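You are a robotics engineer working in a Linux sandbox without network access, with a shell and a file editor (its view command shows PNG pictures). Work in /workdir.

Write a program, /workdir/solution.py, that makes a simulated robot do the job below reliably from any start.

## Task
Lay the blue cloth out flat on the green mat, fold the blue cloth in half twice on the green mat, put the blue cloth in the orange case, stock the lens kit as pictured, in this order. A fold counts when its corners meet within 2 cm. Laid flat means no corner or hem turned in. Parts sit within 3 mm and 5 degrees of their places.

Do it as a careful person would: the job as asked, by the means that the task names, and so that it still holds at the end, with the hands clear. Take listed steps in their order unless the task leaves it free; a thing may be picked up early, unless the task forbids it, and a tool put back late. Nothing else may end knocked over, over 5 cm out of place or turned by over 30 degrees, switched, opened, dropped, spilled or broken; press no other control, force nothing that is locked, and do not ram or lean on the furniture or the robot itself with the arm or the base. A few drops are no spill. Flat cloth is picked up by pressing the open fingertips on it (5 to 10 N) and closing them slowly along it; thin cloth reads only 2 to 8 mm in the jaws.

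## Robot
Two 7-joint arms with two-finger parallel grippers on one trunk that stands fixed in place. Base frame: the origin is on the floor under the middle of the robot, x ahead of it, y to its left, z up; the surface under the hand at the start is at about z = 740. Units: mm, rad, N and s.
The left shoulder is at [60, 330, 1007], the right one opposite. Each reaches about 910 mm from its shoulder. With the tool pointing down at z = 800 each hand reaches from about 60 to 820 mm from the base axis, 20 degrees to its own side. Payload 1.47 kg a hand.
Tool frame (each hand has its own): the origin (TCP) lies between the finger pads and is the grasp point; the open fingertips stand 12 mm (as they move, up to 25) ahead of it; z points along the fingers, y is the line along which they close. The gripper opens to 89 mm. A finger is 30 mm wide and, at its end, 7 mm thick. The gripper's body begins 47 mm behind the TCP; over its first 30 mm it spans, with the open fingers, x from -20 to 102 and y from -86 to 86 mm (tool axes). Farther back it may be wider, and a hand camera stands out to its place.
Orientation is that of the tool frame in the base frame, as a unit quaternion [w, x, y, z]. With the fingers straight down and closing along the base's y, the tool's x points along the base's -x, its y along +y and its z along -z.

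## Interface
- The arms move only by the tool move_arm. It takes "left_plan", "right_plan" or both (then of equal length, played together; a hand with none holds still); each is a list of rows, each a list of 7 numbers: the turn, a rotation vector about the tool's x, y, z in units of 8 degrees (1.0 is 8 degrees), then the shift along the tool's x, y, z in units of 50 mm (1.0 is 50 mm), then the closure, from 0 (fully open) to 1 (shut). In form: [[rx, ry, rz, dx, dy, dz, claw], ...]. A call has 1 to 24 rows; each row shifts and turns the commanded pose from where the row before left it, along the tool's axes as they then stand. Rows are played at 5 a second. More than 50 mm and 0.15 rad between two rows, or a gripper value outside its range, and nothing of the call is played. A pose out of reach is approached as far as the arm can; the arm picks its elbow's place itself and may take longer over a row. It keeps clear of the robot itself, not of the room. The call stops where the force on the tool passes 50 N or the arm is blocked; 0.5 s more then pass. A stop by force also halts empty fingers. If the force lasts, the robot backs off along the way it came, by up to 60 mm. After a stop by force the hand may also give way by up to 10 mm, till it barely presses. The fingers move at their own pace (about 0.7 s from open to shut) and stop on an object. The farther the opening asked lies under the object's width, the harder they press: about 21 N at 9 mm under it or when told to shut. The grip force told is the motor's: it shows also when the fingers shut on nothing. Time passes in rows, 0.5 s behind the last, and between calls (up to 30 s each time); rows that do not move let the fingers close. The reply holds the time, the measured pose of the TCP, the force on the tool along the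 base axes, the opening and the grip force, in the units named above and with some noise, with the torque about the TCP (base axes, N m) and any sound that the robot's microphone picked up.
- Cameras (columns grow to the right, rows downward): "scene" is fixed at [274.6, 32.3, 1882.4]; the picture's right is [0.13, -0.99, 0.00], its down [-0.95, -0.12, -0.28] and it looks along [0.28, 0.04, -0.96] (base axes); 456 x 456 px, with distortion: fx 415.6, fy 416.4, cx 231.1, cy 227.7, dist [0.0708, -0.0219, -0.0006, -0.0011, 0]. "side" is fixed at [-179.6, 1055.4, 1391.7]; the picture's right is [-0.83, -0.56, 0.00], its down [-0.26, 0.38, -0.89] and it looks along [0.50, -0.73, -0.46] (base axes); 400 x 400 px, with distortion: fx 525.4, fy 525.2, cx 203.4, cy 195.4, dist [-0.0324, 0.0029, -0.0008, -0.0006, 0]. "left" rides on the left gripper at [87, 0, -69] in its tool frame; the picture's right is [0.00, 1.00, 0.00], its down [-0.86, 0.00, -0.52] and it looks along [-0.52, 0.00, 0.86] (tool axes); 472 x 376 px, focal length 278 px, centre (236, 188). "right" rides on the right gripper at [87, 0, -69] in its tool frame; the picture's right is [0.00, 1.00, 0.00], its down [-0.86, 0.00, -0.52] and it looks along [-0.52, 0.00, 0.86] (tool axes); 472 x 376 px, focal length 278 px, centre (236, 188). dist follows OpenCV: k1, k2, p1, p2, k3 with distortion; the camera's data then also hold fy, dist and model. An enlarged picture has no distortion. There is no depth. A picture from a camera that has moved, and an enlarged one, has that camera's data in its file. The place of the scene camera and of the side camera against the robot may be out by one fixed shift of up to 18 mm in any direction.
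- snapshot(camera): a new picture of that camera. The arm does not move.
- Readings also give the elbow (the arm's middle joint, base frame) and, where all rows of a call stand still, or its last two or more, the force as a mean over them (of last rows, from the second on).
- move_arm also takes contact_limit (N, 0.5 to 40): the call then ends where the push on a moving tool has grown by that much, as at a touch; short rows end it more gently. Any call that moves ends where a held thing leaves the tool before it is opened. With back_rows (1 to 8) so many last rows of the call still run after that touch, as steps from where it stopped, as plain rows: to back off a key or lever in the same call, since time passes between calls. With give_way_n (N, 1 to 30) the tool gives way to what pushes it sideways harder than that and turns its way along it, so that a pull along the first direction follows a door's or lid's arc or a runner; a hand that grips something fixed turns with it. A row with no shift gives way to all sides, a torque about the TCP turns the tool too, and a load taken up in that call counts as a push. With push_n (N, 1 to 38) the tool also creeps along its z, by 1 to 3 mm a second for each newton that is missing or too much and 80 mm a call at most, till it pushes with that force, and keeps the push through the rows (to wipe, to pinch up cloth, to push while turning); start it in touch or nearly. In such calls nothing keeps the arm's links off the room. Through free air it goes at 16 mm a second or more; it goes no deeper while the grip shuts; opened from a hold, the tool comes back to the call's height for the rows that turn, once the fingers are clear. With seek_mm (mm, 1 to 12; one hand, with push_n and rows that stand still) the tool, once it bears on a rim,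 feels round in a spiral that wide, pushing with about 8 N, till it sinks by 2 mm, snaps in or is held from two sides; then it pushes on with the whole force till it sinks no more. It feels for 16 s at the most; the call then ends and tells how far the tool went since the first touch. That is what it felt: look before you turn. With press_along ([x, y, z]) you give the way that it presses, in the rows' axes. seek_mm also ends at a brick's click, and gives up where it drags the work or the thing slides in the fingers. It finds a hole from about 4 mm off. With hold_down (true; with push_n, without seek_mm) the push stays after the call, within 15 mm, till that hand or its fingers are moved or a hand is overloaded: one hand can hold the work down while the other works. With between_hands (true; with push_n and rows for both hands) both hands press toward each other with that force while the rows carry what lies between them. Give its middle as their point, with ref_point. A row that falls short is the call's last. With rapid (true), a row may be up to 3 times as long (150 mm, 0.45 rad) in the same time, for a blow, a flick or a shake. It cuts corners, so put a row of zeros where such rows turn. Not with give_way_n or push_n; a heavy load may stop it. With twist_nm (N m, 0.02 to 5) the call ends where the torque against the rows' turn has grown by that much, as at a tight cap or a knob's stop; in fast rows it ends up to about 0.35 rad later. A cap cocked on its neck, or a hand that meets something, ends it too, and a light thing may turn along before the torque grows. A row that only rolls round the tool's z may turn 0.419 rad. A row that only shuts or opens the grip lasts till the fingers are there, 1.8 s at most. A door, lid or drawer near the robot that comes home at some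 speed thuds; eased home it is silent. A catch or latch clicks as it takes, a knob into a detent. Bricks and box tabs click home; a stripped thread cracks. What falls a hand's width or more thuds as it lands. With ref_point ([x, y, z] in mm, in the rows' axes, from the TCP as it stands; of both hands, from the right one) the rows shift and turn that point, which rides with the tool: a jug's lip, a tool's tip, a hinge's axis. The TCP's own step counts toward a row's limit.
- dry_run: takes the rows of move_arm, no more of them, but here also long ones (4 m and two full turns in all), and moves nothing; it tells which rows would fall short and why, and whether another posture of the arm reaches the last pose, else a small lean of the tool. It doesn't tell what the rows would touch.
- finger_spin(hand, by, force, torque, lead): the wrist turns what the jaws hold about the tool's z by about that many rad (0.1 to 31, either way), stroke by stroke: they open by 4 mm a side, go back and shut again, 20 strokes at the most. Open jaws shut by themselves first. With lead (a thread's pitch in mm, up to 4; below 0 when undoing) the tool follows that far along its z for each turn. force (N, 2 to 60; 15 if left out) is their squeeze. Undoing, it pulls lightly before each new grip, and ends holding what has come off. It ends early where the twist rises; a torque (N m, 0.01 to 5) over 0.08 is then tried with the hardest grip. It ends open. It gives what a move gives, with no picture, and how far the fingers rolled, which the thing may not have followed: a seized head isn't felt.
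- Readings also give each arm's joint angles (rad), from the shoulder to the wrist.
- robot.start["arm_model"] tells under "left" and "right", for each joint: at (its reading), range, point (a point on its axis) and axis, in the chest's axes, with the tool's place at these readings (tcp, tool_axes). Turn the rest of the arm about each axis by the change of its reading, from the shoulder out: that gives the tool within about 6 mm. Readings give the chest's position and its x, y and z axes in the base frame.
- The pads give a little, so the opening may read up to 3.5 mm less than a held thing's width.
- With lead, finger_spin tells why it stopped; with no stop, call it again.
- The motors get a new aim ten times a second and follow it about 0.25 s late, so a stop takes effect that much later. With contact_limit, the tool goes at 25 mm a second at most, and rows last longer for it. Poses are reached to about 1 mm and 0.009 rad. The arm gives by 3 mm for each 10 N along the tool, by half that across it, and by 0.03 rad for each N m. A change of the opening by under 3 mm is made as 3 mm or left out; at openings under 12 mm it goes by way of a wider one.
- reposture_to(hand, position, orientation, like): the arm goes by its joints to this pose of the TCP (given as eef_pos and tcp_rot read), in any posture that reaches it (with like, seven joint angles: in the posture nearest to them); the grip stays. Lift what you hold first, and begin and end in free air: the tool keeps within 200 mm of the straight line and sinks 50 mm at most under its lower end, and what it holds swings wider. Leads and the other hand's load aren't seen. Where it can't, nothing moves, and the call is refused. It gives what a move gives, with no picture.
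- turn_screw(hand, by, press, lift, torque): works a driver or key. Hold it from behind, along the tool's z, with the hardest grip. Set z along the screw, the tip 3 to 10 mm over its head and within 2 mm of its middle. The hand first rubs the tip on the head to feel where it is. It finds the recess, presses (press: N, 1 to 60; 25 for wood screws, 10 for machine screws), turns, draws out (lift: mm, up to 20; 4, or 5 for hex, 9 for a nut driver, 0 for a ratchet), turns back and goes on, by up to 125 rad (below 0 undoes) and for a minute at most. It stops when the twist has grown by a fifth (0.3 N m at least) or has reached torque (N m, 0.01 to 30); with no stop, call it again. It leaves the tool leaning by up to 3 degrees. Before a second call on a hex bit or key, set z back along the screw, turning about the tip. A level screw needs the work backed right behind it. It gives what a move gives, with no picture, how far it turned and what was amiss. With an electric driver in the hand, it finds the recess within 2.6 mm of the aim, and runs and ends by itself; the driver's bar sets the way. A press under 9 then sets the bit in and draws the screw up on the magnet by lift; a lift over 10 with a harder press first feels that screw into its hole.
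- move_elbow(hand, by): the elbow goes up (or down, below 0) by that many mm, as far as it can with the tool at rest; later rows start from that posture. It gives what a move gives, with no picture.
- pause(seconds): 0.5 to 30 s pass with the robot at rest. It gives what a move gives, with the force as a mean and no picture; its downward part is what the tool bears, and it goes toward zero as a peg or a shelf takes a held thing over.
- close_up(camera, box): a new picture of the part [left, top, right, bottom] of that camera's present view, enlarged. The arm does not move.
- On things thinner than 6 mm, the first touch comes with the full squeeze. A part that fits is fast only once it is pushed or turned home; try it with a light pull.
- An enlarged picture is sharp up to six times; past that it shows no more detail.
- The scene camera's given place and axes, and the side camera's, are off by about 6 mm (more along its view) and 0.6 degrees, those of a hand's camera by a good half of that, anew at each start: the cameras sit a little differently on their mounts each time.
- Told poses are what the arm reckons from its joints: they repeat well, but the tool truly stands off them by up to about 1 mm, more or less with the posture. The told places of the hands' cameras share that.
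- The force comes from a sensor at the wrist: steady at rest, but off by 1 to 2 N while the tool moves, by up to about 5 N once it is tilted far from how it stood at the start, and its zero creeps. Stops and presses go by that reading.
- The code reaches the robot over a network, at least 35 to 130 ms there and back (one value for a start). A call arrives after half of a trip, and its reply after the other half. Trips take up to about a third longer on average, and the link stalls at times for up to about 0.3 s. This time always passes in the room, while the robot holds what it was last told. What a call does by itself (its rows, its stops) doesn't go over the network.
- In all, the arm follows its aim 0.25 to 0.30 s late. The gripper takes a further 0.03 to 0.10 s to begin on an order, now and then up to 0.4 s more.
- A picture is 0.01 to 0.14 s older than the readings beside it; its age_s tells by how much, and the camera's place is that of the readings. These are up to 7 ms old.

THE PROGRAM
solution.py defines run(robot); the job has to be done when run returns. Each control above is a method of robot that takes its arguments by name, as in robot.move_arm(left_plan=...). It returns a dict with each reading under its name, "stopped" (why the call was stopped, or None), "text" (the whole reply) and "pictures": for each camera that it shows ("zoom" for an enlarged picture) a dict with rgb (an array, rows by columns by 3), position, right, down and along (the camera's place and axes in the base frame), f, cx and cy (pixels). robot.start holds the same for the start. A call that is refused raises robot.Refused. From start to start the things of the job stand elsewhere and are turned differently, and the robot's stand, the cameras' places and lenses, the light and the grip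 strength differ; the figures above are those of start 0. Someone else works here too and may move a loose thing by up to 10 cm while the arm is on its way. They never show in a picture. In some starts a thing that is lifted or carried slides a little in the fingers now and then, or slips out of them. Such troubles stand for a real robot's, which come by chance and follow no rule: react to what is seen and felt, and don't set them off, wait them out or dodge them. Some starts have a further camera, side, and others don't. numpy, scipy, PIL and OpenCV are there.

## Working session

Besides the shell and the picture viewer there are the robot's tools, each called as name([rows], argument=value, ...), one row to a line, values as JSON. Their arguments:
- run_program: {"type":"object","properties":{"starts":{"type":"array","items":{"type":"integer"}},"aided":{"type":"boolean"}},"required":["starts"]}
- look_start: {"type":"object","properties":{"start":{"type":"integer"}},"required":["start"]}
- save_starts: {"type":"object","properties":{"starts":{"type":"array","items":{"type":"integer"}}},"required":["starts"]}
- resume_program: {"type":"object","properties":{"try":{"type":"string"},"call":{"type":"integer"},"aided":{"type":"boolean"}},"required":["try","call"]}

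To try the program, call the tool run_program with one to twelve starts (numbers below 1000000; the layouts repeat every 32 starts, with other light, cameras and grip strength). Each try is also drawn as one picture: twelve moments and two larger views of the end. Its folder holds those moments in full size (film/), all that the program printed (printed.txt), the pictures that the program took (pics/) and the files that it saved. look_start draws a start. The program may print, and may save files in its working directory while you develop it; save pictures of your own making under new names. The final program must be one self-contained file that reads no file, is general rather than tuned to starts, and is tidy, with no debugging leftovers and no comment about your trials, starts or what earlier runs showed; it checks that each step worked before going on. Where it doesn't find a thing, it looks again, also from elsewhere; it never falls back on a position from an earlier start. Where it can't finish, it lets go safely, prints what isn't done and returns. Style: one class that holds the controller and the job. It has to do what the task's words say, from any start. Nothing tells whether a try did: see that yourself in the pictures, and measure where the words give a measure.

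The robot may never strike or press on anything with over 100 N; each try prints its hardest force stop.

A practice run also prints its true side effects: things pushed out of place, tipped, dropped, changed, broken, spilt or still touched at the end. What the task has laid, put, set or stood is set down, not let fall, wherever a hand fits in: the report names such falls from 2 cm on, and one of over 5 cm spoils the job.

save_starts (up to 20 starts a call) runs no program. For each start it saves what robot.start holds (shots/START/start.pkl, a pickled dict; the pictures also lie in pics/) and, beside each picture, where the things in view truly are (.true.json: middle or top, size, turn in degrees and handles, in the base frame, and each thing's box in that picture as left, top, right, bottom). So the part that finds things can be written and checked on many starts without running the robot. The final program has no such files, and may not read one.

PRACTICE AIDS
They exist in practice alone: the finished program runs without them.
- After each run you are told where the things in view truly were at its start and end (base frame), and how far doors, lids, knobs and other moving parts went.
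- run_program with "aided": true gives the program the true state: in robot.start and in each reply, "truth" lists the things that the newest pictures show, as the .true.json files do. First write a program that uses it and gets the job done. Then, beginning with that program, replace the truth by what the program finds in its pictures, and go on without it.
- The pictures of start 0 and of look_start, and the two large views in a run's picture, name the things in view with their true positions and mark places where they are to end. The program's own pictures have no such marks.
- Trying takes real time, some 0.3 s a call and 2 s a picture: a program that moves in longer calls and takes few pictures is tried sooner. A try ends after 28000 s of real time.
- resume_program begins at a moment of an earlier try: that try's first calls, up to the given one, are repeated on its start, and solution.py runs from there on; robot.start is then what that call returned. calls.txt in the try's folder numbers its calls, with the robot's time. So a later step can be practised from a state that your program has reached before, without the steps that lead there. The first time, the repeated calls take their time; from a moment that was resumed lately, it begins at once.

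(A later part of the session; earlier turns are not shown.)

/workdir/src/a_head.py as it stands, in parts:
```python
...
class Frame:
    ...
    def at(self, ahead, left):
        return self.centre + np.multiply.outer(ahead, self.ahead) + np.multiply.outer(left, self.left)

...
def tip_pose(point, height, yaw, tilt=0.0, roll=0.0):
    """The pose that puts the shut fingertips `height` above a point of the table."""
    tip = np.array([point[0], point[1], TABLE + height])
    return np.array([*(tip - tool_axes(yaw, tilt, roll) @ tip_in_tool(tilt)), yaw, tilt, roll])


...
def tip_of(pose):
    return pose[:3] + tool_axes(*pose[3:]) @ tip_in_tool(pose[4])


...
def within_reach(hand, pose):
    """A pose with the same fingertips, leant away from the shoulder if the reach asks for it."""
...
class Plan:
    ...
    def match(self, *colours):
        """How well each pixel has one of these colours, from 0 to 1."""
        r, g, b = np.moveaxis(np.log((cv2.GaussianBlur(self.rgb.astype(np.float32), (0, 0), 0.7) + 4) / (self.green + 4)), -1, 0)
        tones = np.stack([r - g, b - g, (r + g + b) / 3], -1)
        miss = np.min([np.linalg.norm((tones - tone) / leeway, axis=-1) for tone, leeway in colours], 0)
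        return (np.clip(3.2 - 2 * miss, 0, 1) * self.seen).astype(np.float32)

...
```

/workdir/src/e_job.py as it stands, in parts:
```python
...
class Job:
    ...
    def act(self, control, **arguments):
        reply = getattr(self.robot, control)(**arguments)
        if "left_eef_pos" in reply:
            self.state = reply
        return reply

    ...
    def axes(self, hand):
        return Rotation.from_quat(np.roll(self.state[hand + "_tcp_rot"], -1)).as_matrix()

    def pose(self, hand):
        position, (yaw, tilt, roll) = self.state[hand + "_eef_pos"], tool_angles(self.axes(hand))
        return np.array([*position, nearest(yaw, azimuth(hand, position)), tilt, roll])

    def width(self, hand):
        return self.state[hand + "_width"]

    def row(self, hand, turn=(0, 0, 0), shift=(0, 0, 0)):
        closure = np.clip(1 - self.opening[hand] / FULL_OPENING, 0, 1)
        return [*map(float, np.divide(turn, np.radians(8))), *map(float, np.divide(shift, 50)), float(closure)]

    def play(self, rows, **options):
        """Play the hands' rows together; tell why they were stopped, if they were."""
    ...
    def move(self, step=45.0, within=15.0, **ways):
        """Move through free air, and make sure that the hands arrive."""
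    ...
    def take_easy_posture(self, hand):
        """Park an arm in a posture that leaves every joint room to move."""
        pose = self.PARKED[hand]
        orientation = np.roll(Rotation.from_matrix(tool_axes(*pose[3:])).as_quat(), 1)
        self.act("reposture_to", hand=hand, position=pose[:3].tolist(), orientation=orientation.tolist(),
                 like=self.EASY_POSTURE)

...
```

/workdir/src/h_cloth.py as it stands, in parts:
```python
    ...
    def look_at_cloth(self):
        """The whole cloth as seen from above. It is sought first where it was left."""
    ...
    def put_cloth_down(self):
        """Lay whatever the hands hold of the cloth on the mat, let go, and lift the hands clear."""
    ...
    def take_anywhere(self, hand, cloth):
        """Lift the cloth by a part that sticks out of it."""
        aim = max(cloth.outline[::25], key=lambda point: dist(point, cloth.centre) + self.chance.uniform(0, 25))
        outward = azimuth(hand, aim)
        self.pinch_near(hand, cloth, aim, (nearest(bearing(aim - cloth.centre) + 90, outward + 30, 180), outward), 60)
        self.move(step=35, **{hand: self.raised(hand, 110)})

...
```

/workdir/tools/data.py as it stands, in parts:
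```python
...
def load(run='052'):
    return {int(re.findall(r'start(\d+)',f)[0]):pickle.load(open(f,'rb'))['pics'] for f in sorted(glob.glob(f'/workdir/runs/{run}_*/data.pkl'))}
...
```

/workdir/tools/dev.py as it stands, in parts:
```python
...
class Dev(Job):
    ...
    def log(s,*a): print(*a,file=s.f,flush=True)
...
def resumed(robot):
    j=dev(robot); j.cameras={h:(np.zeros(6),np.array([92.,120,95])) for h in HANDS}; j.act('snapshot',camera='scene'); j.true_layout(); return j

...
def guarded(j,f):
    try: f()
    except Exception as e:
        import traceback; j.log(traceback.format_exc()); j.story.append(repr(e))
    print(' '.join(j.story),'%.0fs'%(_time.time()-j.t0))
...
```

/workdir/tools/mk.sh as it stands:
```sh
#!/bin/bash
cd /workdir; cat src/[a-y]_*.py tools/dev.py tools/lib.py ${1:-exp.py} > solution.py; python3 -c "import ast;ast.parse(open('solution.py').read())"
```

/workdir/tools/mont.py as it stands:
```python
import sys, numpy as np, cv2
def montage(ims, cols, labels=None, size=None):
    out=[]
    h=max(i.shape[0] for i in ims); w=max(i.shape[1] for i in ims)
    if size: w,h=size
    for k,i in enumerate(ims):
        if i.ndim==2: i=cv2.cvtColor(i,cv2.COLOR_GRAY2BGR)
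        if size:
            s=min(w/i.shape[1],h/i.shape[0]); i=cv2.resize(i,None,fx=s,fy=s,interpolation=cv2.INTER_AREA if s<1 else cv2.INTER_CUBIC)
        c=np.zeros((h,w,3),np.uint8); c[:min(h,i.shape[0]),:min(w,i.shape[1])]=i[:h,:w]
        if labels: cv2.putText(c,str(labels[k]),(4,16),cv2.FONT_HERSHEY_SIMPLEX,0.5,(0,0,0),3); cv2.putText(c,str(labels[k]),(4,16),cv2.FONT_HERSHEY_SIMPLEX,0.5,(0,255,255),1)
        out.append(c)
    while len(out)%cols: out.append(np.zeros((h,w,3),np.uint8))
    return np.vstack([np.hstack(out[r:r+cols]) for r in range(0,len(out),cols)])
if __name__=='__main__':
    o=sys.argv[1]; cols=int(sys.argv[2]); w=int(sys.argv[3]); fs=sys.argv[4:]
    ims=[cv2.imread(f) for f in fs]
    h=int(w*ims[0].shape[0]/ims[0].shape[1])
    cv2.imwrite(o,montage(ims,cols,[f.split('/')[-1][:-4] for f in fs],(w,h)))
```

View /workdir/view/a.png

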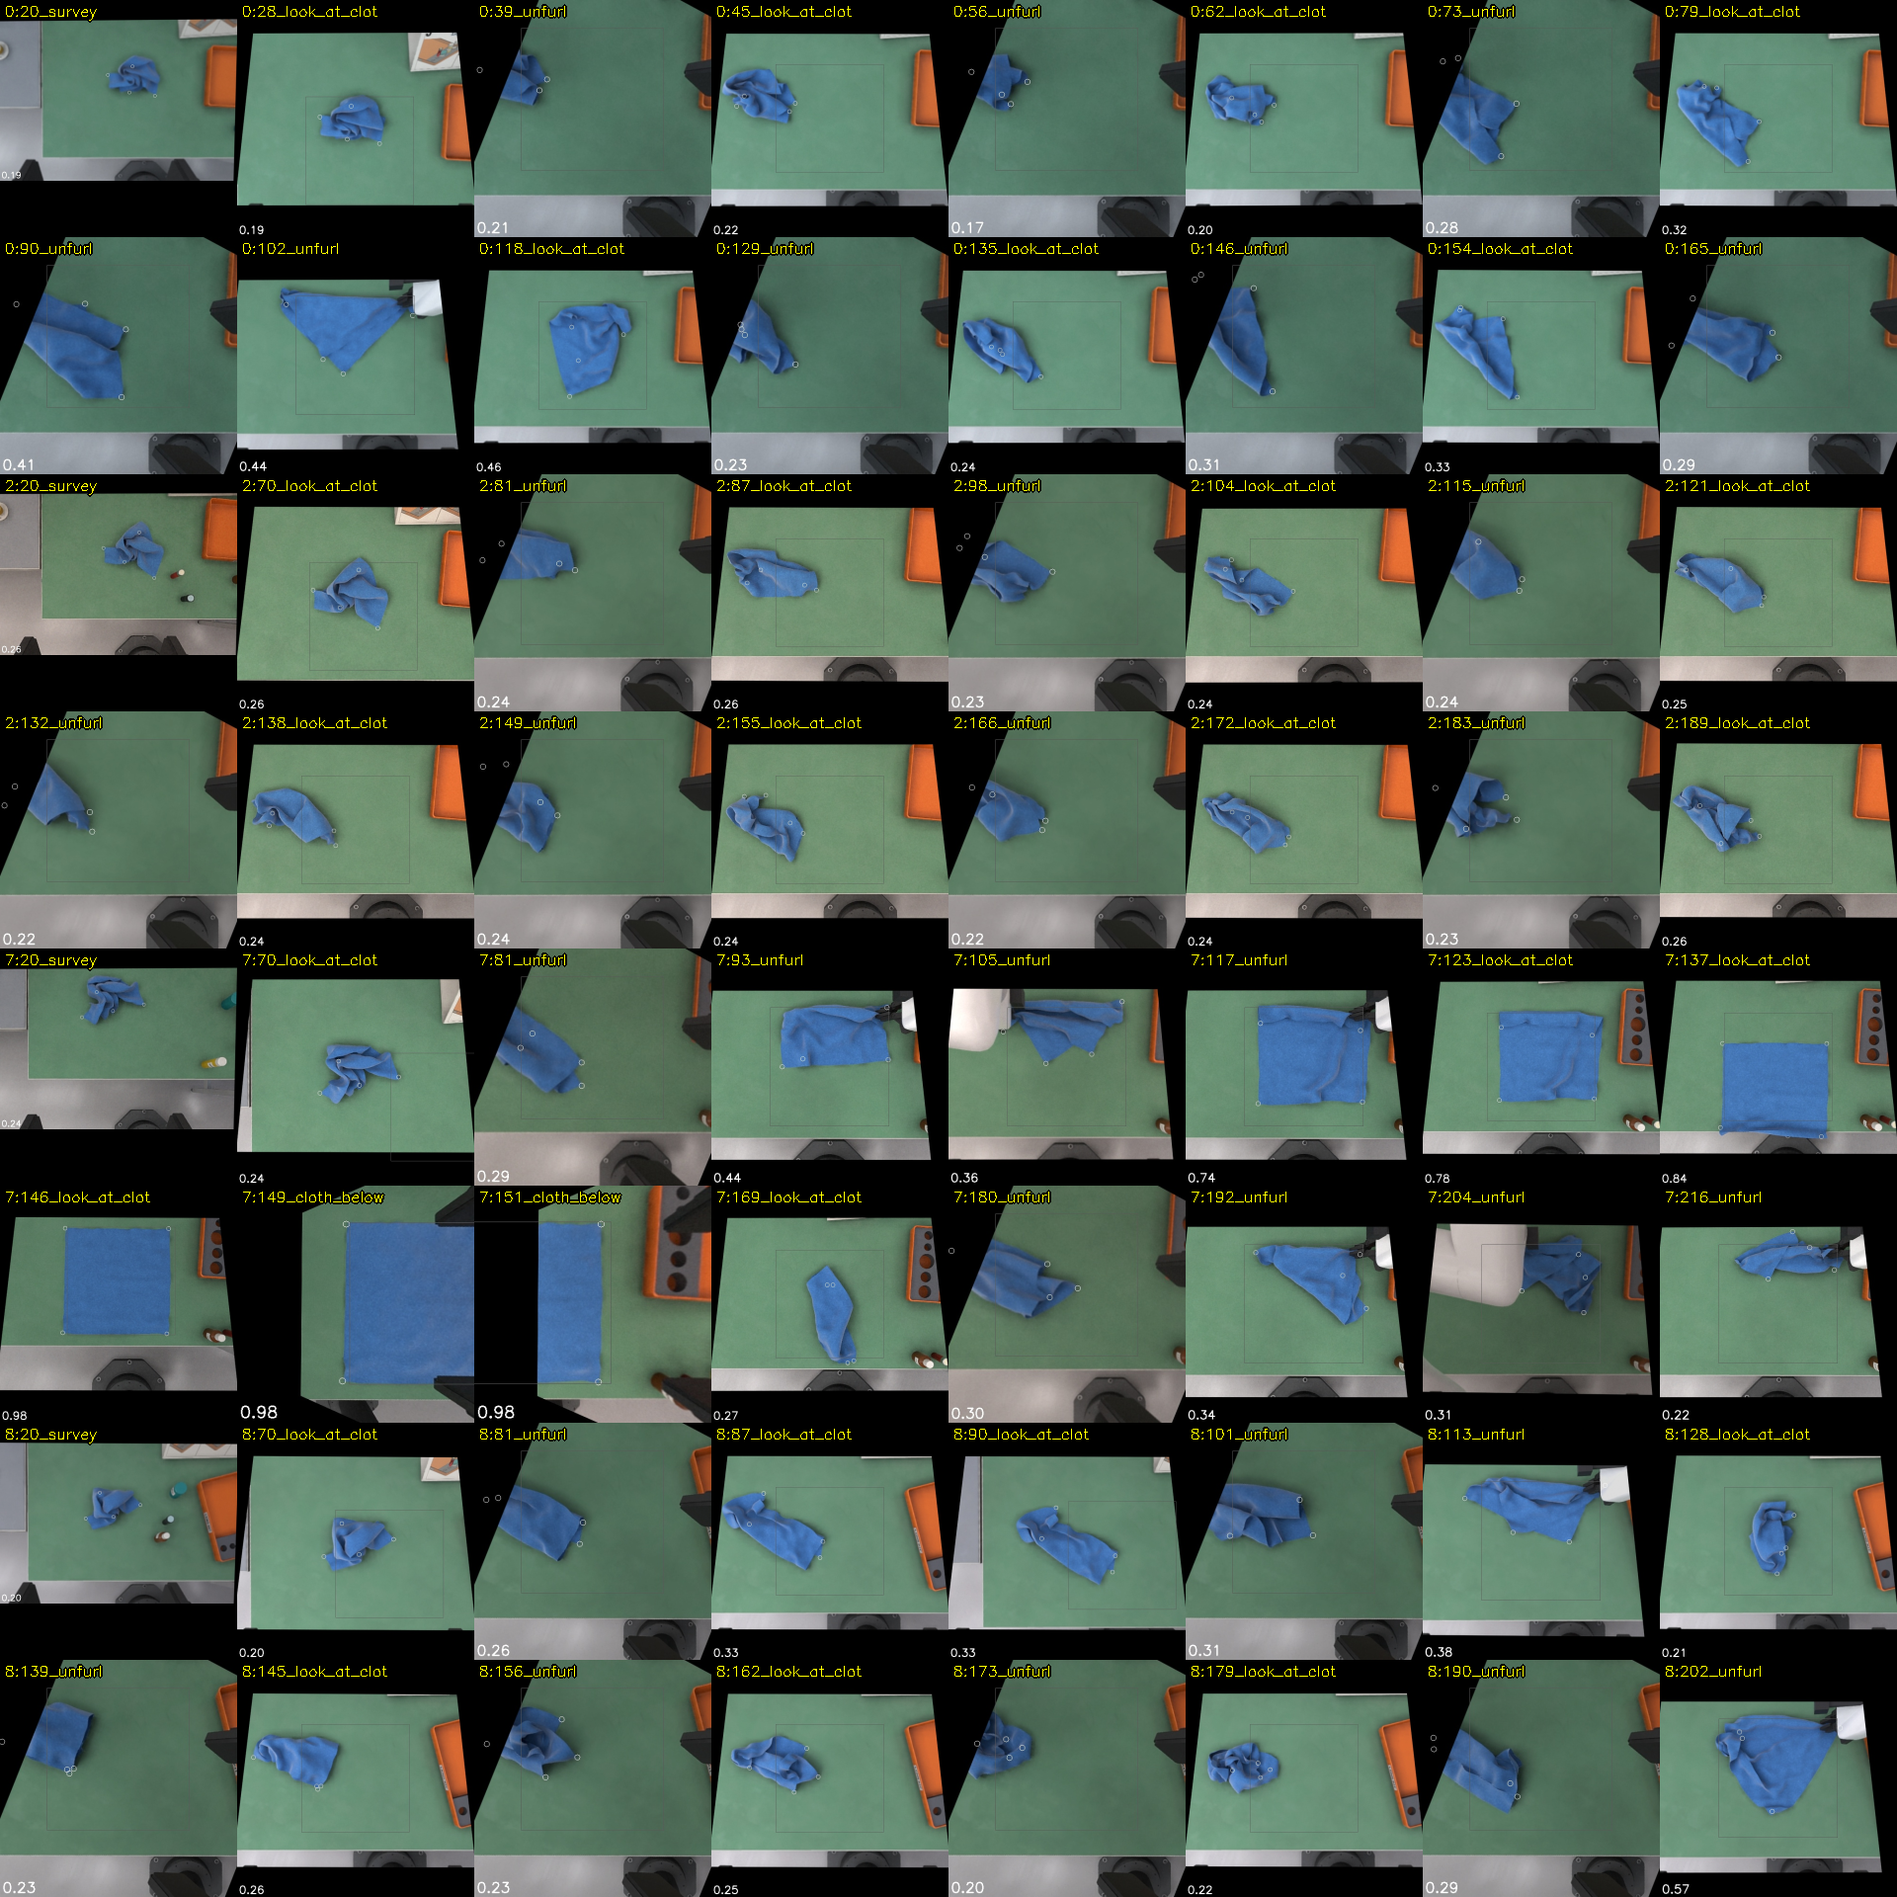

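```bash
cd /workdir && for s in 0 1 2 3 5 7 8 10 16 24 27 31; do echo $s $(tail -1 runs/077_start$s/printed.txt | cut -c1-200); done; grep -n -A3 -B6 "TELL" runs/081_start7/log.txt | cut -c1-330 | head -24; grep "TELL" runs/081_start*/log.txt | cut -c1-220
python3 - <<'P'
import sys,glob; sys.path.insert(0,'tools')
from mont import *
ims=[];L=[]
for s in (1,16,31):
    fs=sorted(glob.glob(f'runs/077_start{s}/v*look_at*.jpg'))[-6:]
    for f in fs:
        im=cv2.imread(f); ims.append(im[110:550,110:550]); L.append(f'{s}:'+f.split('/')[-1][4:8])
cv2.imwrite('view/a.png',montage(ims,6,L,(320,320)))
P
```

```text
0 19 D A 34 A 38 ! 38 A 45 A 41 D 28 D A 33 D ! 34 D ! 31 D 40 D ! 38 D ! 37 D A 39 D ! Trouble('the cloth did not get folded and into the case') 1612s
1 m 23 D A 45 D A 44 A 31 D A 49 D A 60 D A 51 D A 46 D A 85 T 78 g 96 A 84 g 95 g 97 T 80 g 97 A 86 g 98 g Trouble('the cloth did not get folded and into the case') 1820s
2 m m m 26 D A 35 D A 46 A 46 D 23 D A 46 D A 41 D A 49 D A 48 D 36 D A 39 D ! 36 D A 43 D A 45 D A Trouble('the cloth did not get folded and into the case') 2162s
3 m m m 28 D A 76 A 88 T 85 g 99 F [10] G [[7]] C [[22]] s s s s s ok5/5 gap22 t549 979s
5 m m m 26 A 19 D A 45 A 94 T 84 g 99 F [5] G [[23]] C [[11]] [17] D A 56 D A 49 D A 70 D A 34 D A 56 D A Trouble('the cloth did not get folded and into the case') 1992s
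7 m m m 24 D A ! 26 D A ! 26 D 26 D ! 27 D A ! 24 D ! 41 D A 43 D A ! 24 D 27 D 22 D A 37 D ! 44 D A ! 33 D ! Trouble('the cloth did not get folded and into the case') 2212s
8 m m m 20 D A 56 D A 63 D ! 36 D ! 39 D ! 37 D ! 31 D ! 28 D ! 34 D ! 36 D ! 35 D ! 38 D 40 D ! 42 D ! Trouble('the cloth did not get folded and into the case') 1502s
10 m m m m m 21 D A 57 A 75 A 87 T 87 g 98 F [8] G [[9]] C [[15]] s s s s s ok5/5 gap15 t658 1081s
16 m m 19 D A ! 25 D A 50 D A 46 A 79 T 81 g 100 A 87 g 99 T 80 g 80 A 86 g 98 T 84 g ! Trouble('the left hand did not get to [636. 265. 895.]') 1308s
24 ! m m 20 D A 69 A 88 T 81 g 100 F [11] G [[16]] C [[16]] s s s s s ok5/5 gap16 t545 992s
27 ! m 19 D A 41 A 80 T 86 g 100 F [7] G [[10]] C [[24]] s s s s s ! s ! s ! s ! Trouble('Stocking the pocket microscope did not work') 980s
31 m 30 D A 75 A 81 T 86 g 98 A 81 g 97 g 95 T 88 g 99 A 79 g 94 g 95 T 88 g 100 A 85 g 97 g 95 T 89 g 99 F ! 99 F ! Trouble('the cloth did not get folded and into the case') 1210s
156-154 t368 feel<touch_down<pinch R[635, -60, -1, 90, 0, 0] F[0, 0, 0] w50.0 q[0.6, 0.8, -0.3, 0.2, -1.3] stopped in row 4 (right hand): the force on the tool changed by as much as was asked; the commanded 
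157-155 t375 pinch<fold_once<pack_cloth L[639, 186, 2, 90, 0, 0] F[-2, 0, 7] w2.1 q[0.4, 0.7, -0.2, 0.2, 1.7] R[637, -60, 1, 90, 0, -1] F[0, 0, 7] w2.1 q[0.6, 0.8, -0.3, 0.2, -1.3] 
158-156 t376 move<pinch<fold_once L[639, 186, 20, 90, 0, 0] F[0, 0, 0] w2.1 q[0.4, 0.7, -0.2, 0.2, 1.7] R[635, -60, 19, 90, 0, 0] F[1, 0, 0] w2.1 q[0.6, 0.8, -0.3, 0.2, -1.3] 
159-157 t378 move<fold_once<pack_cloth L[639, 186, 150, 90, 0, 0] F[0, 0, 0] w2.1 q[0.4, 0.5, -0.3, 0.1, 1.7] R[636, -60, 150, 90, 0, 0] F[0, 0, -1] w2.1 q[0.6, 0.6, -0.3, 0.2, -1.2] 
160-158 t381 move<carry<fold_once L[434, 209, 76, 90, 0, 0] F[0, 0, 0] w2.1 q[0.5, -0.0, -0.2, -0.0, 1.9] R[434, -37, 76, 90, 0, 0] F[0, 0, -1] w2.1 q[0.9, 0.2, -0.2, 0.1, -1.0] 
161-159 t384 move<carry<fold_once L[564, 187, 71, 74, 39, 19] F[0, 0, -1] w2.1 q[0.7, 0.7, -0.2, -0.5, 1.9] R[501, -48, 70, 74, 0, 20] F[1, 2, -1] w2.1 q[0.7, 0.6, -0.2, 0.4, -1.0]  left hand out of reach, approached as far as the arm can: row 10 (row 10: the arm would meet the other arm; short by 5.0 mm and 0.035 rad)
162:## TELL Handling the cloth: the left hand did not get to [648. 158. 783.].
163-160 t386 set_jaws<put_cloth_down<pack_cloth R[501, -49, 70, 74, 0, 20] F[0, -1, -1] w88.9 q[0.7, 0.6, -0.2, 0.4, -1.0] 
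164-161 t386 move<park<put_cloth_down R[501, -49, 80, 74, 0, 20] F[0, 0, 0] w88.9 q[0.7, 0.5, -0.2, 0.4, -1.0]  right hand out of reach, approached as far as the arm can: row 1 (row 1: the arm would meet the other arm; short by 20.0 mm and 0.0 rad)
165-## take_easy_posture
--
280-261 t696 feel<hang<lay_away L[393, 230, 300, 90, 0, 0] F[1, -1, 0] w2.4 q[0.5, -0.5, -0.2, -0.1, 1.9] stopped in row 9 (left hand): the force on the tool changed by as much as was asked; the commanded p
281-## note span 295.9 2.4 1.8
282-262 t699 shake<lay_away<unfurl L[392, 230, 300, 90, 0, 0] F[0, -1, 0] w2.4 q[0.5, -0.5, -0.2, -0.1, 1.9] R[393, -70, 301, 90, 20, 0] F[1, 2, -2] w1.8 q[0.0, -0.4, 0.4, 0.5, -1.3] 
283-263 t704 move<carry<lay_away L[763, 226, 11, 90, 0, 0] F[0, 0, 2] w2.4 q[0.2, 1.2, -0.2, 0.2, 1.7] R[761, -70, 9, 90, 40, 0] F[1, 1, -2] w1.8 q[0.1, 1.2, 0.2, 0.6, -1.7] 
284-264 t706 set_jaws<unfurl<open_cloth L[762, 226, 10, 90, 0, 0] F[0, 0, 0] w64.8 q[0.2, 1.2, -0.2, 0.2, 1.7] 
285-265 t708 move<look_down<unfurl L[720, 191, 180, 73, 3, -2] F[1, 1, -2] w88.9 q[0.3, 0.8, -0.2, 0.1, 1.4] stopped in row 7 (left hand): the force on the tool passed its limit at 50 N (the readings are from 
286:## TELL Handling the cloth: stopped in row 7 (left hand): the force on the tool passed its limit at 50 N (the readings are from after the stop); the commanded pose is now the measured one.
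287-266 t709 set_jaws<put_cloth_down<pack_cloth R[761, -65, 13, 90, 41, 0] F[1, 1, -2] w65.1 q[0.1, 1.2, 0.2, 0.6, -1.7] 
288-267 t711 move<put_cloth_down<pack_cloth R[761, -65, 128, 90, 41, 0] F[1, 1, -2] w65.1 q[0.1, 1.1, 0.2, 0.6, -1.6] 
289-268 t715 move<park<look_at_cloth R[381, -329, 297, 20, 0, 0] F[0, 0, -1] w88.9 q[0.0, -0.5, -0.0, -0.0, -0.3] 
runs/081_start0/log.txt:## TELL Handling the cloth: stopped in row 15 (left hand): the arm was blocked (arm near the other arm); the commanded pose is now the measured one.
runs/081_start0/log.txt:## TELL Handling the cloth: the right hand did not get to [499. 310. 808.].
runs/081_start0/log.txt:## TELL Handling the cloth: the right hand did not get to [ 443.  175. 1158.].
runs/081_start7/log.txt:## TELL Handling the cloth: the left hand did not get to [648. 158. 783.].
runs/081_start7/log.txt:## TELL Handling the cloth: stopped in row 7 (left hand): the force on the tool passed its limit at 50 N (the readings are from after the stop); the commanded pose is now the measured one.
runs/081_start8/log.txt:## TELL Handling the cloth: stopped in row 11 (left hand): the held thing left the tool; the commanded pose is now the measured one.
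runs/081_start8/log.txt:## TELL Handling the cloth: the left hand does not hold the cloth.
```

View /workdir/view/a.png

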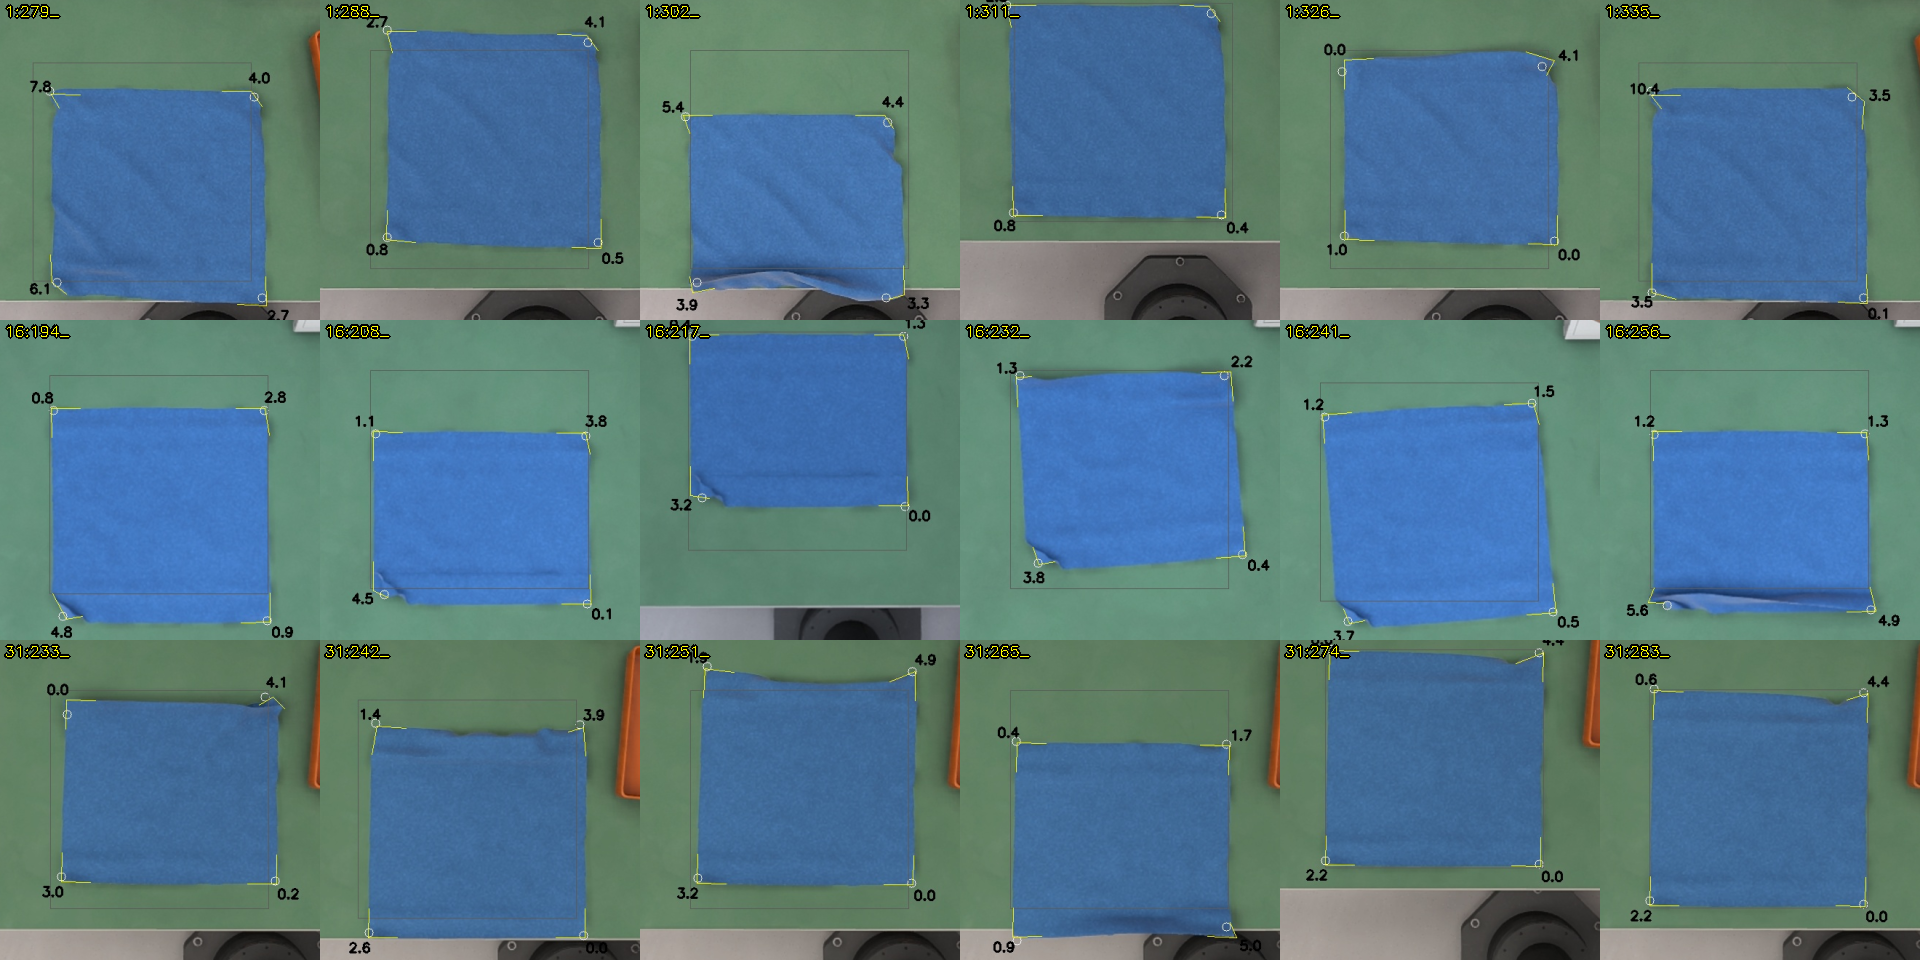

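```bash
cd /workdir && python3 - <<'P'
import re,glob,ast,numpy as np,sys,cv2
sys.path.insert(0,'tools'); from mont import *
ims=[];L=[]
for s in (0,2,8):
    lines=open(f'runs/081_start{s}/log.txt').read().split('\n'); C=None
    for i,l in enumerate(lines):
        m=re.match(r'(\d+) (close_up|snapshot) (\[\[.*\]\])',l)
        if m: C=np.array(ast.literal_eval(m.group(3))); n=int(m.group(1))
        m=re.match(r'\d+ t\d+ move<pinch<pinch_near ([LR])(\[[^\]]*\]) F\[[^\]]*\] w([\d.]+)',l)
        if m:
            p=np.array(ast.literal_eval(m.group(2))); nxt=next((x for x in lines[i:] if 'note' in x),'')
            print(s,n,m.group(1),'w',m.group(3),'d',np.round(np.linalg.norm(C[:,:2]-p[:2],axis=1)).astype(int),nxt[8:])
P
ls runs/081_start2/film | head -20
```

```text
0 28 L w 2.8 d [ 57  46 125  64] length 141.3 2.8
0 45 L w 3.7 d [ 63 145 150  31] length 154.2 3.7
0 62 L w 3.7 d [62 53 40 67] length 235.8 3.7
0 79 L w 6.8 d [166 182  97  62] length 306.5 2.8
0 90 R w 1.6 d [171  46 119 250] span 329.0 2.8 1.6
0 102 L w 1.9 d [ 56 199  49 194] span 205.0 1.9 1.6
0 118 L w 5.6 d [151  55 116 247] length 202.2 5.6
0 135 L w 3.1 d [43 69 34 94] length 246.2 3.1
0 154 L w 2.8 d [218  73 161 224] length 259.9 2.5
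0 165 R w 2.5 d [ 54 181 184  44] span 232.7 2.5 2.5
0 177 L w 7.8 d [160  44  51 207] span 219.9 7.8 2.5
2 70 L w 3.1 d [ 72  26 139  99] length 202.2 3.1
2 87 L w 7.1 d [148  53  18 114] length 209.0 6.5
2 104 L w 2.4 d [166  64  45  22] length 207.5 2.4
2 121 L w 8.2 d [109  17 217 222] length 198.4 3.1
2 138 L w 5.1 d [128 124  80  54] length 190.4 5.1
2 155 L w 2.4 d [ 51  53 142 173] length 207.1 2.0
2 172 L w 2.4 d [ 73  27 199 200] length 184.2 2.4
2 189 L w 3.7 d [111  27  92  80] length 160.8 3.1
8 70 L w 2.0 d [154  66  50 101] length 232.5 2.0
8 90 L w 2.4 d [261 251  91  45] length 266.3 2.4
8 101 R w 2.4 d [ 53  53 249 131] span 241.1 2.4 2.4
8 113 L w 2.8 d [149  42 258 127] length 184.5 2.4
8 128 L w 2.4 d [137  50  30  41] length 184.5 2.4
8 145 L w 4.4 d [179 178 170  47] length 208.6 4.4
8 162 L w 3.6 d [144 183 147  37] length 168.3 3.6
8 179 L w 2.4 d [25 14 34 95] length 240.2 2.4
8 190 R w 8.8 d [ 40 178 163  26] span 236.3 2.4 8.4
8 202 L w 2.4 d [244 193 175  32] span 223.9 2.4 8.4
8 214 R w 2.0 d [186  41 236 239] span 285.7 2.4 2.0
8 226 L w 0.0 d [ 10 170  48 171] length 205.4 4.0
8 236 L w 4.0 d [145  50 193 229] length 205.4 4.0
8 253 L w 4.0 d [143  32 157 205] length 199.4 4.0
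00_0s.png
01_25s.png
02_53s.png
03_71s.png
04_92s.png
05_121s.png
06_164s.png
07_206s.png
08_260s.png
09_307s.png
10_391s.png
11_459s.png
```

View /workdir/runs/081_start2/film.png

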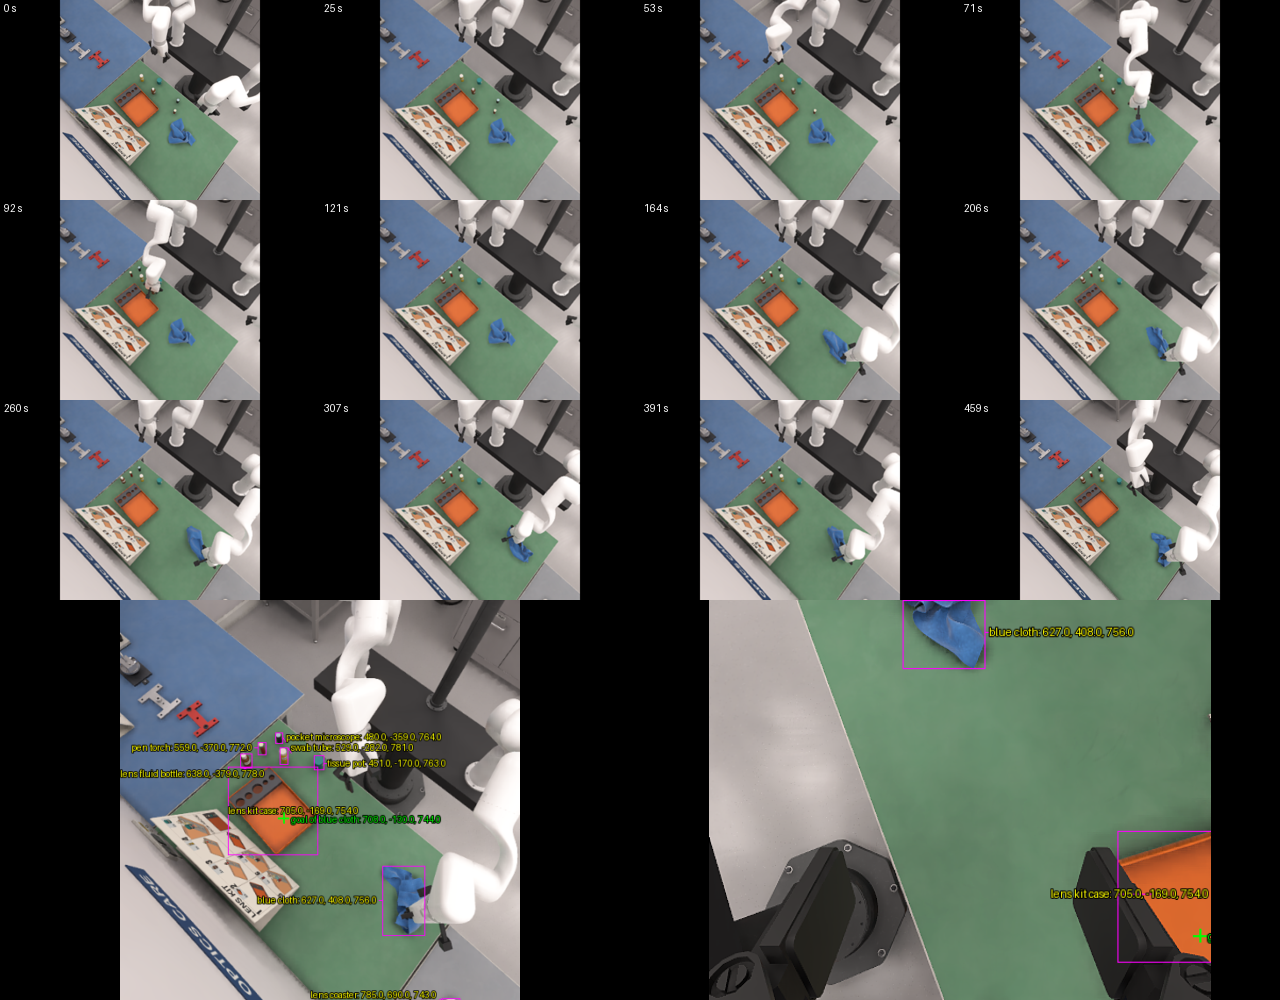

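```bash
cd /workdir && cat tools/lib.py && grep -n "def carry" -A14 src_077/h_cloth.py && cat > exp.py <<'E'
def run(robot):
    j=resumed(robot); j.take_easy_posture('left'); j.take_easy_posture('right'); j.cloth_place=np.array(j.T['blue cloth']['centre'][:2])
    def D():
        j.act('pause',seconds=1); j.act('snapshot',camera='side' if 'side' in robot.start['pictures'] else 'scene'); t=j.T['blue cloth']
        d=np.linalg.norm(np.array(t['own_corners'])-tip_of(j.pose('left')),axis=1).astype(int).tolist(); j.log('## hang',d,j.width('left')); return max(d)
    def f():
        for k in range(3):
            cloth=j.look_at_cloth(); work=j.work
            j.take_anywhere('left',cloth)
            stations = [(-80, -40, 310), (-120, -100, 470), (-115, -165, 400), (60, 235, 25)]
            way = [within_reach("left", tip_pose(work.at(ahead, side), height, work.angle + 60)) for ahead, side, height in stations]
            j.move(step=35,left=way[:2]); r=[D()]
            A=j.axes('left')
            j.play({'left':[j.row('left',shift=[0,s,0]@A) for s in (50,-100,100,-100,100,-100,100,-50,0,0)]},rapid=True); r.append(D())
            j.play({'left':[j.row('left',shift=[0,0,s]@A) for s in (-110,110,-110,110,-110,110,0,0)]},rapid=True); r.append(D())
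            j.story.append('w%.1f %s'%(j.width('left'),r))
            j.move(step=25,left=way[2:]); j.put_cloth_down(); j.cloth_place=work.at(0,100)
    guarded(j,f)
E
tools/mk.sh; python3 -c "
import pickle,glob
print([int(d.split('/')[1]) for d in sorted(glob.glob('shots/*')) if 'side' in pickle.load(open(d+'/start.pkl','rb'))['pictures']])"
```

```text
def tgaps(j):
    C=np.array(j.T['blue cloth']['own_corners']); return sorted(int(np.linalg.norm(C[a]-C[b])) for a in range(4) for b in range(a))
def sides(cl): b=cl.box(); return np.round([dist(b[0],b[1]),dist(b[1],b[2])]).tolist()
def side(j): j.act('close_up',camera='side',box=getattr(j,"sb",[20,110,220,310]))
def cl_loc(j,name,F):
    j.act('snapshot',camera='scene'); C=np.array(j.T['blue cloth']['own_corners']); L=np.c_[F.local(C),C[:,2]-740]
    j.log('##',name,np.round(L-[*L.mean(0)[:2],0]).astype(int).tolist(),'mean',L.mean(0)[:2].round(),'max',tgaps(j)[-1],'top',j.T['blue cloth']['top_z']-740); return tgaps(j)[-1]
def dry_path(j,hand,poses):
    p,ax=j.pose(hand)[:3],j.axes(hand); rows=[]
    for P in poses:
        new=tool_axes(*P[3:]); rows.append(j.row(hand,Rotation.from_matrix(ax.T@new).as_rotvec(),ax.T@(P[:3]-p))); p,ax=P[:3],new
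    return j.robot.dry_run(**{hand+'_plan':rows})
def slide_test(j,tilt,depth,stations,way,hand='right',pics=False,lean=0):
    cloth=j.look_at_cloth(); piece=cloth.frame(j.spine_side); j.park('left')
    j.move(right=j.way_to(hand,tip_pose(piece.at(30,0),130,piece.angle+90,tilt))); below=j.cloth_below(hand)
    spine=piece.at(below.edge(piece,0,FAR,0),np.mean([below.edge(piece,1,sign,30) for sign in (1,-1)]))
    g=[cl_loc(j,'before',piece)]; j.scoop(hand,spine,-piece.ahead,depth,tilt); g.append(cl_loc(j,'scooped',piece))
    if pics: side(j)
    for a,s,h,*r in stations:
        j.move(step=15,right=tip_pose(way.at(a,s),h,way.angle+90,tilt,*r)); g.append(cl_loc(j,'at %d'%a,way))
        if pics: side(j)
    j.slip_off(hand); j.put_cloth_down(); g.append(cl_loc(j,'free',way)); j.story.append(str(g))
    if pics: side(j)
    j.cloth_place=way.at(a-50,s); j.spine_side=way.angle
def rel(j,F):
    j.act('snapshot',camera='scene'); L=F.local(np.array(j.T['blue cloth']['own_corners']))
    return '(%d,%d|%d)'%(*np.round((L[1]+L[2]-L[0]-L[3])/2),tgaps(j)[-1])
def slide_rel(j,tilt,depth,moves,hand='right'):
    cloth=j.look_at_cloth(); piece=cloth.frame(j.spine_side); j.park('left')
    j.move(right=j.way_to(hand,tip_pose(piece.at(30,0),130,piece.angle+90,tilt))); below=j.cloth_below(hand)
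    spine=piece.at(below.edge(piece,0,FAR,0),np.mean([below.edge(piece,1,sign,30) for sign in (1,-1)]))
    g=[rel(j,piece)]; j.scoop(hand,spine,-piece.ahead,depth,tilt); g.append('s'+rel(j,piece)); p=spine-depth*piece.ahead; F=Frame(p,-90)
    for legs in moves:
        j.move(step=15,right=[tip_pose(F.at(a,s),h,t,tilt) for a,s,h,t in legs]); g.append(rel(j,Frame(p,legs[-1][3]-90)))
    j.slip_off(hand); j.put_cloth_down(); g.append('f'+rel(j,F)); j.log('## RES',tilt,depth,*g)
    j.cloth_place=F.at(legs[-1][0]-50,legs[-1][1]); j.spine_side=-90
def corner_carry(j,dest,side_,L=None,pics=True):
    B=j.brink; j.clamp_overhang(side_); g=[cl_loc(j,'clamped',B)]; P=Frame(B.at(1,side_),0); d=np.array([1,-1])/2**.5
    def R(F,u,h,t,r=33): return tip_pose(F.at(*(u*d)),h,F.angle-90,t,r)
    j.move(step=15,right=[R(P,0,25,0),R(P,40,100,20),R(P,110,180,35,20),R(P,150,240,40,15)]); g.append(cl_loc(j,'hang',B)); side(j)
    j.move(step=25,right=R(dest,185,240,40,15)); side(j)
    j.move(step=15,right=[R(dest,185,195,40,15),R(dest,130,160,35,22)]); side(j)
    j.move(step=15,right=[R(dest,60,95,20,30),R(dest,15,35,5),R(dest,0,12,0)]); g.append(cl_loc(j,'laid',B)); side(j)
    j.slip_off('right'); j.put_cloth_down(); g.append(cl_loc(j,'free',B)); side(j); j.story.append(str(g)); j.cloth_place=dest.at(70,-70); j.look_at_cloth()
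def tow(start,angle,h0,pts,L=114):
    out=[]; p=np.array([*start,h0],float)
    for q in pts:
        q=np.array(q,float); n=int(np.linalg.norm(q-p)/14)+1; d=(q-p)/n; leg=[]
        for i in range(n):
            p=p+d; angle+=np.degrees(d[:2]@heading(angle+90)/L); leg.append((p[:2],p[2],angle))
        out.append(leg)
    return out
def tow_rel(j,tilt,depth,pts,hand='right',L=114,pics=False):
    cloth=j.look_at_cloth(); piece=cloth.frame(j.spine_side); j.park('left')
    j.move(right=j.way_to(hand,tip_pose(piece.at(30,0),130,piece.angle+90,tilt))); below=j.cloth_below(hand)
    spine=piece.at(below.edge(piece,0,FAR,0),np.mean([below.edge(piece,1,sign,30) for sign in (1,-1)]))
    g=[rel(j,piece)]; j.scoop(hand,spine,-piece.ahead,depth,tilt); g.append('s'+rel(j,piece)); p=spine-depth*piece.ahead
    for leg in tow(p,piece.angle,25,pts,L):
        j.move(step=16,right=[tip_pose(q,h,a+90,tilt) for q,h,a in leg]); F=Frame(leg[-1][0],leg[-1][2]); g.append('%d'%F.angle+rel(j,F)+'%d'%F.local(np.array(j.T['blue cloth']['own_corners']).mean(0))[1])
        if pics: side(j)
    j.slip_off(hand); j.put_cloth_down(); g.append('f'+rel(j,F)); j.log('## RES',tilt,depth,*g)
    if pics: side(j)
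    j.cloth_place=F.at(-50,0); j.spine_side=F.angle
78:    def carry(self, frame, sides, stations, step):
79-        """Take the hands abreast through stations (ahead, height, roll) of a place."""
80-        tilts = {hand: self.tilt_through(hand, frame, side, stations, self.pose(hand)[4]) for hand, side in sides.items()}
81-        self.move(step=step, **{hand: [tip_pose(frame.at(ahead, side), height, frame.angle + 90, tilts[hand], roll)
82-                                       for ahead, height, roll in stations] for hand, side in sides.items()})
83-        self.check_hold(*sides)
84-
85-    def hang(self, span, right, stations):
86-        """Lift the cloth by both hands and draw it taut between them; tell where they then are."""
87-        self.carry(self.work, {"right": right, "left": right + span - 30}, stations, 30)
88-        pose = self.pose("left")
89-        pose[:2] += (30 + max(CLOTH_SIDE - span, 35)) * self.work.left
90-        self.feel("left", pose, 2.5)
91-        self.check_hold(*HANDS)
92-        return {"right": right, "left": self.work.local(tip_of(self.pose("left")))[1] - 5}
[0, 1, 10, 11, 12, 13, 14, 15, 16, 17, 18, 19, 2, 20, 21, 22, 23, 24, 25, 26, 27, 28, 29, 3, 30, 31, 32, 33, 34, 35, 4, 5, 6, 7, 8, 9]
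```

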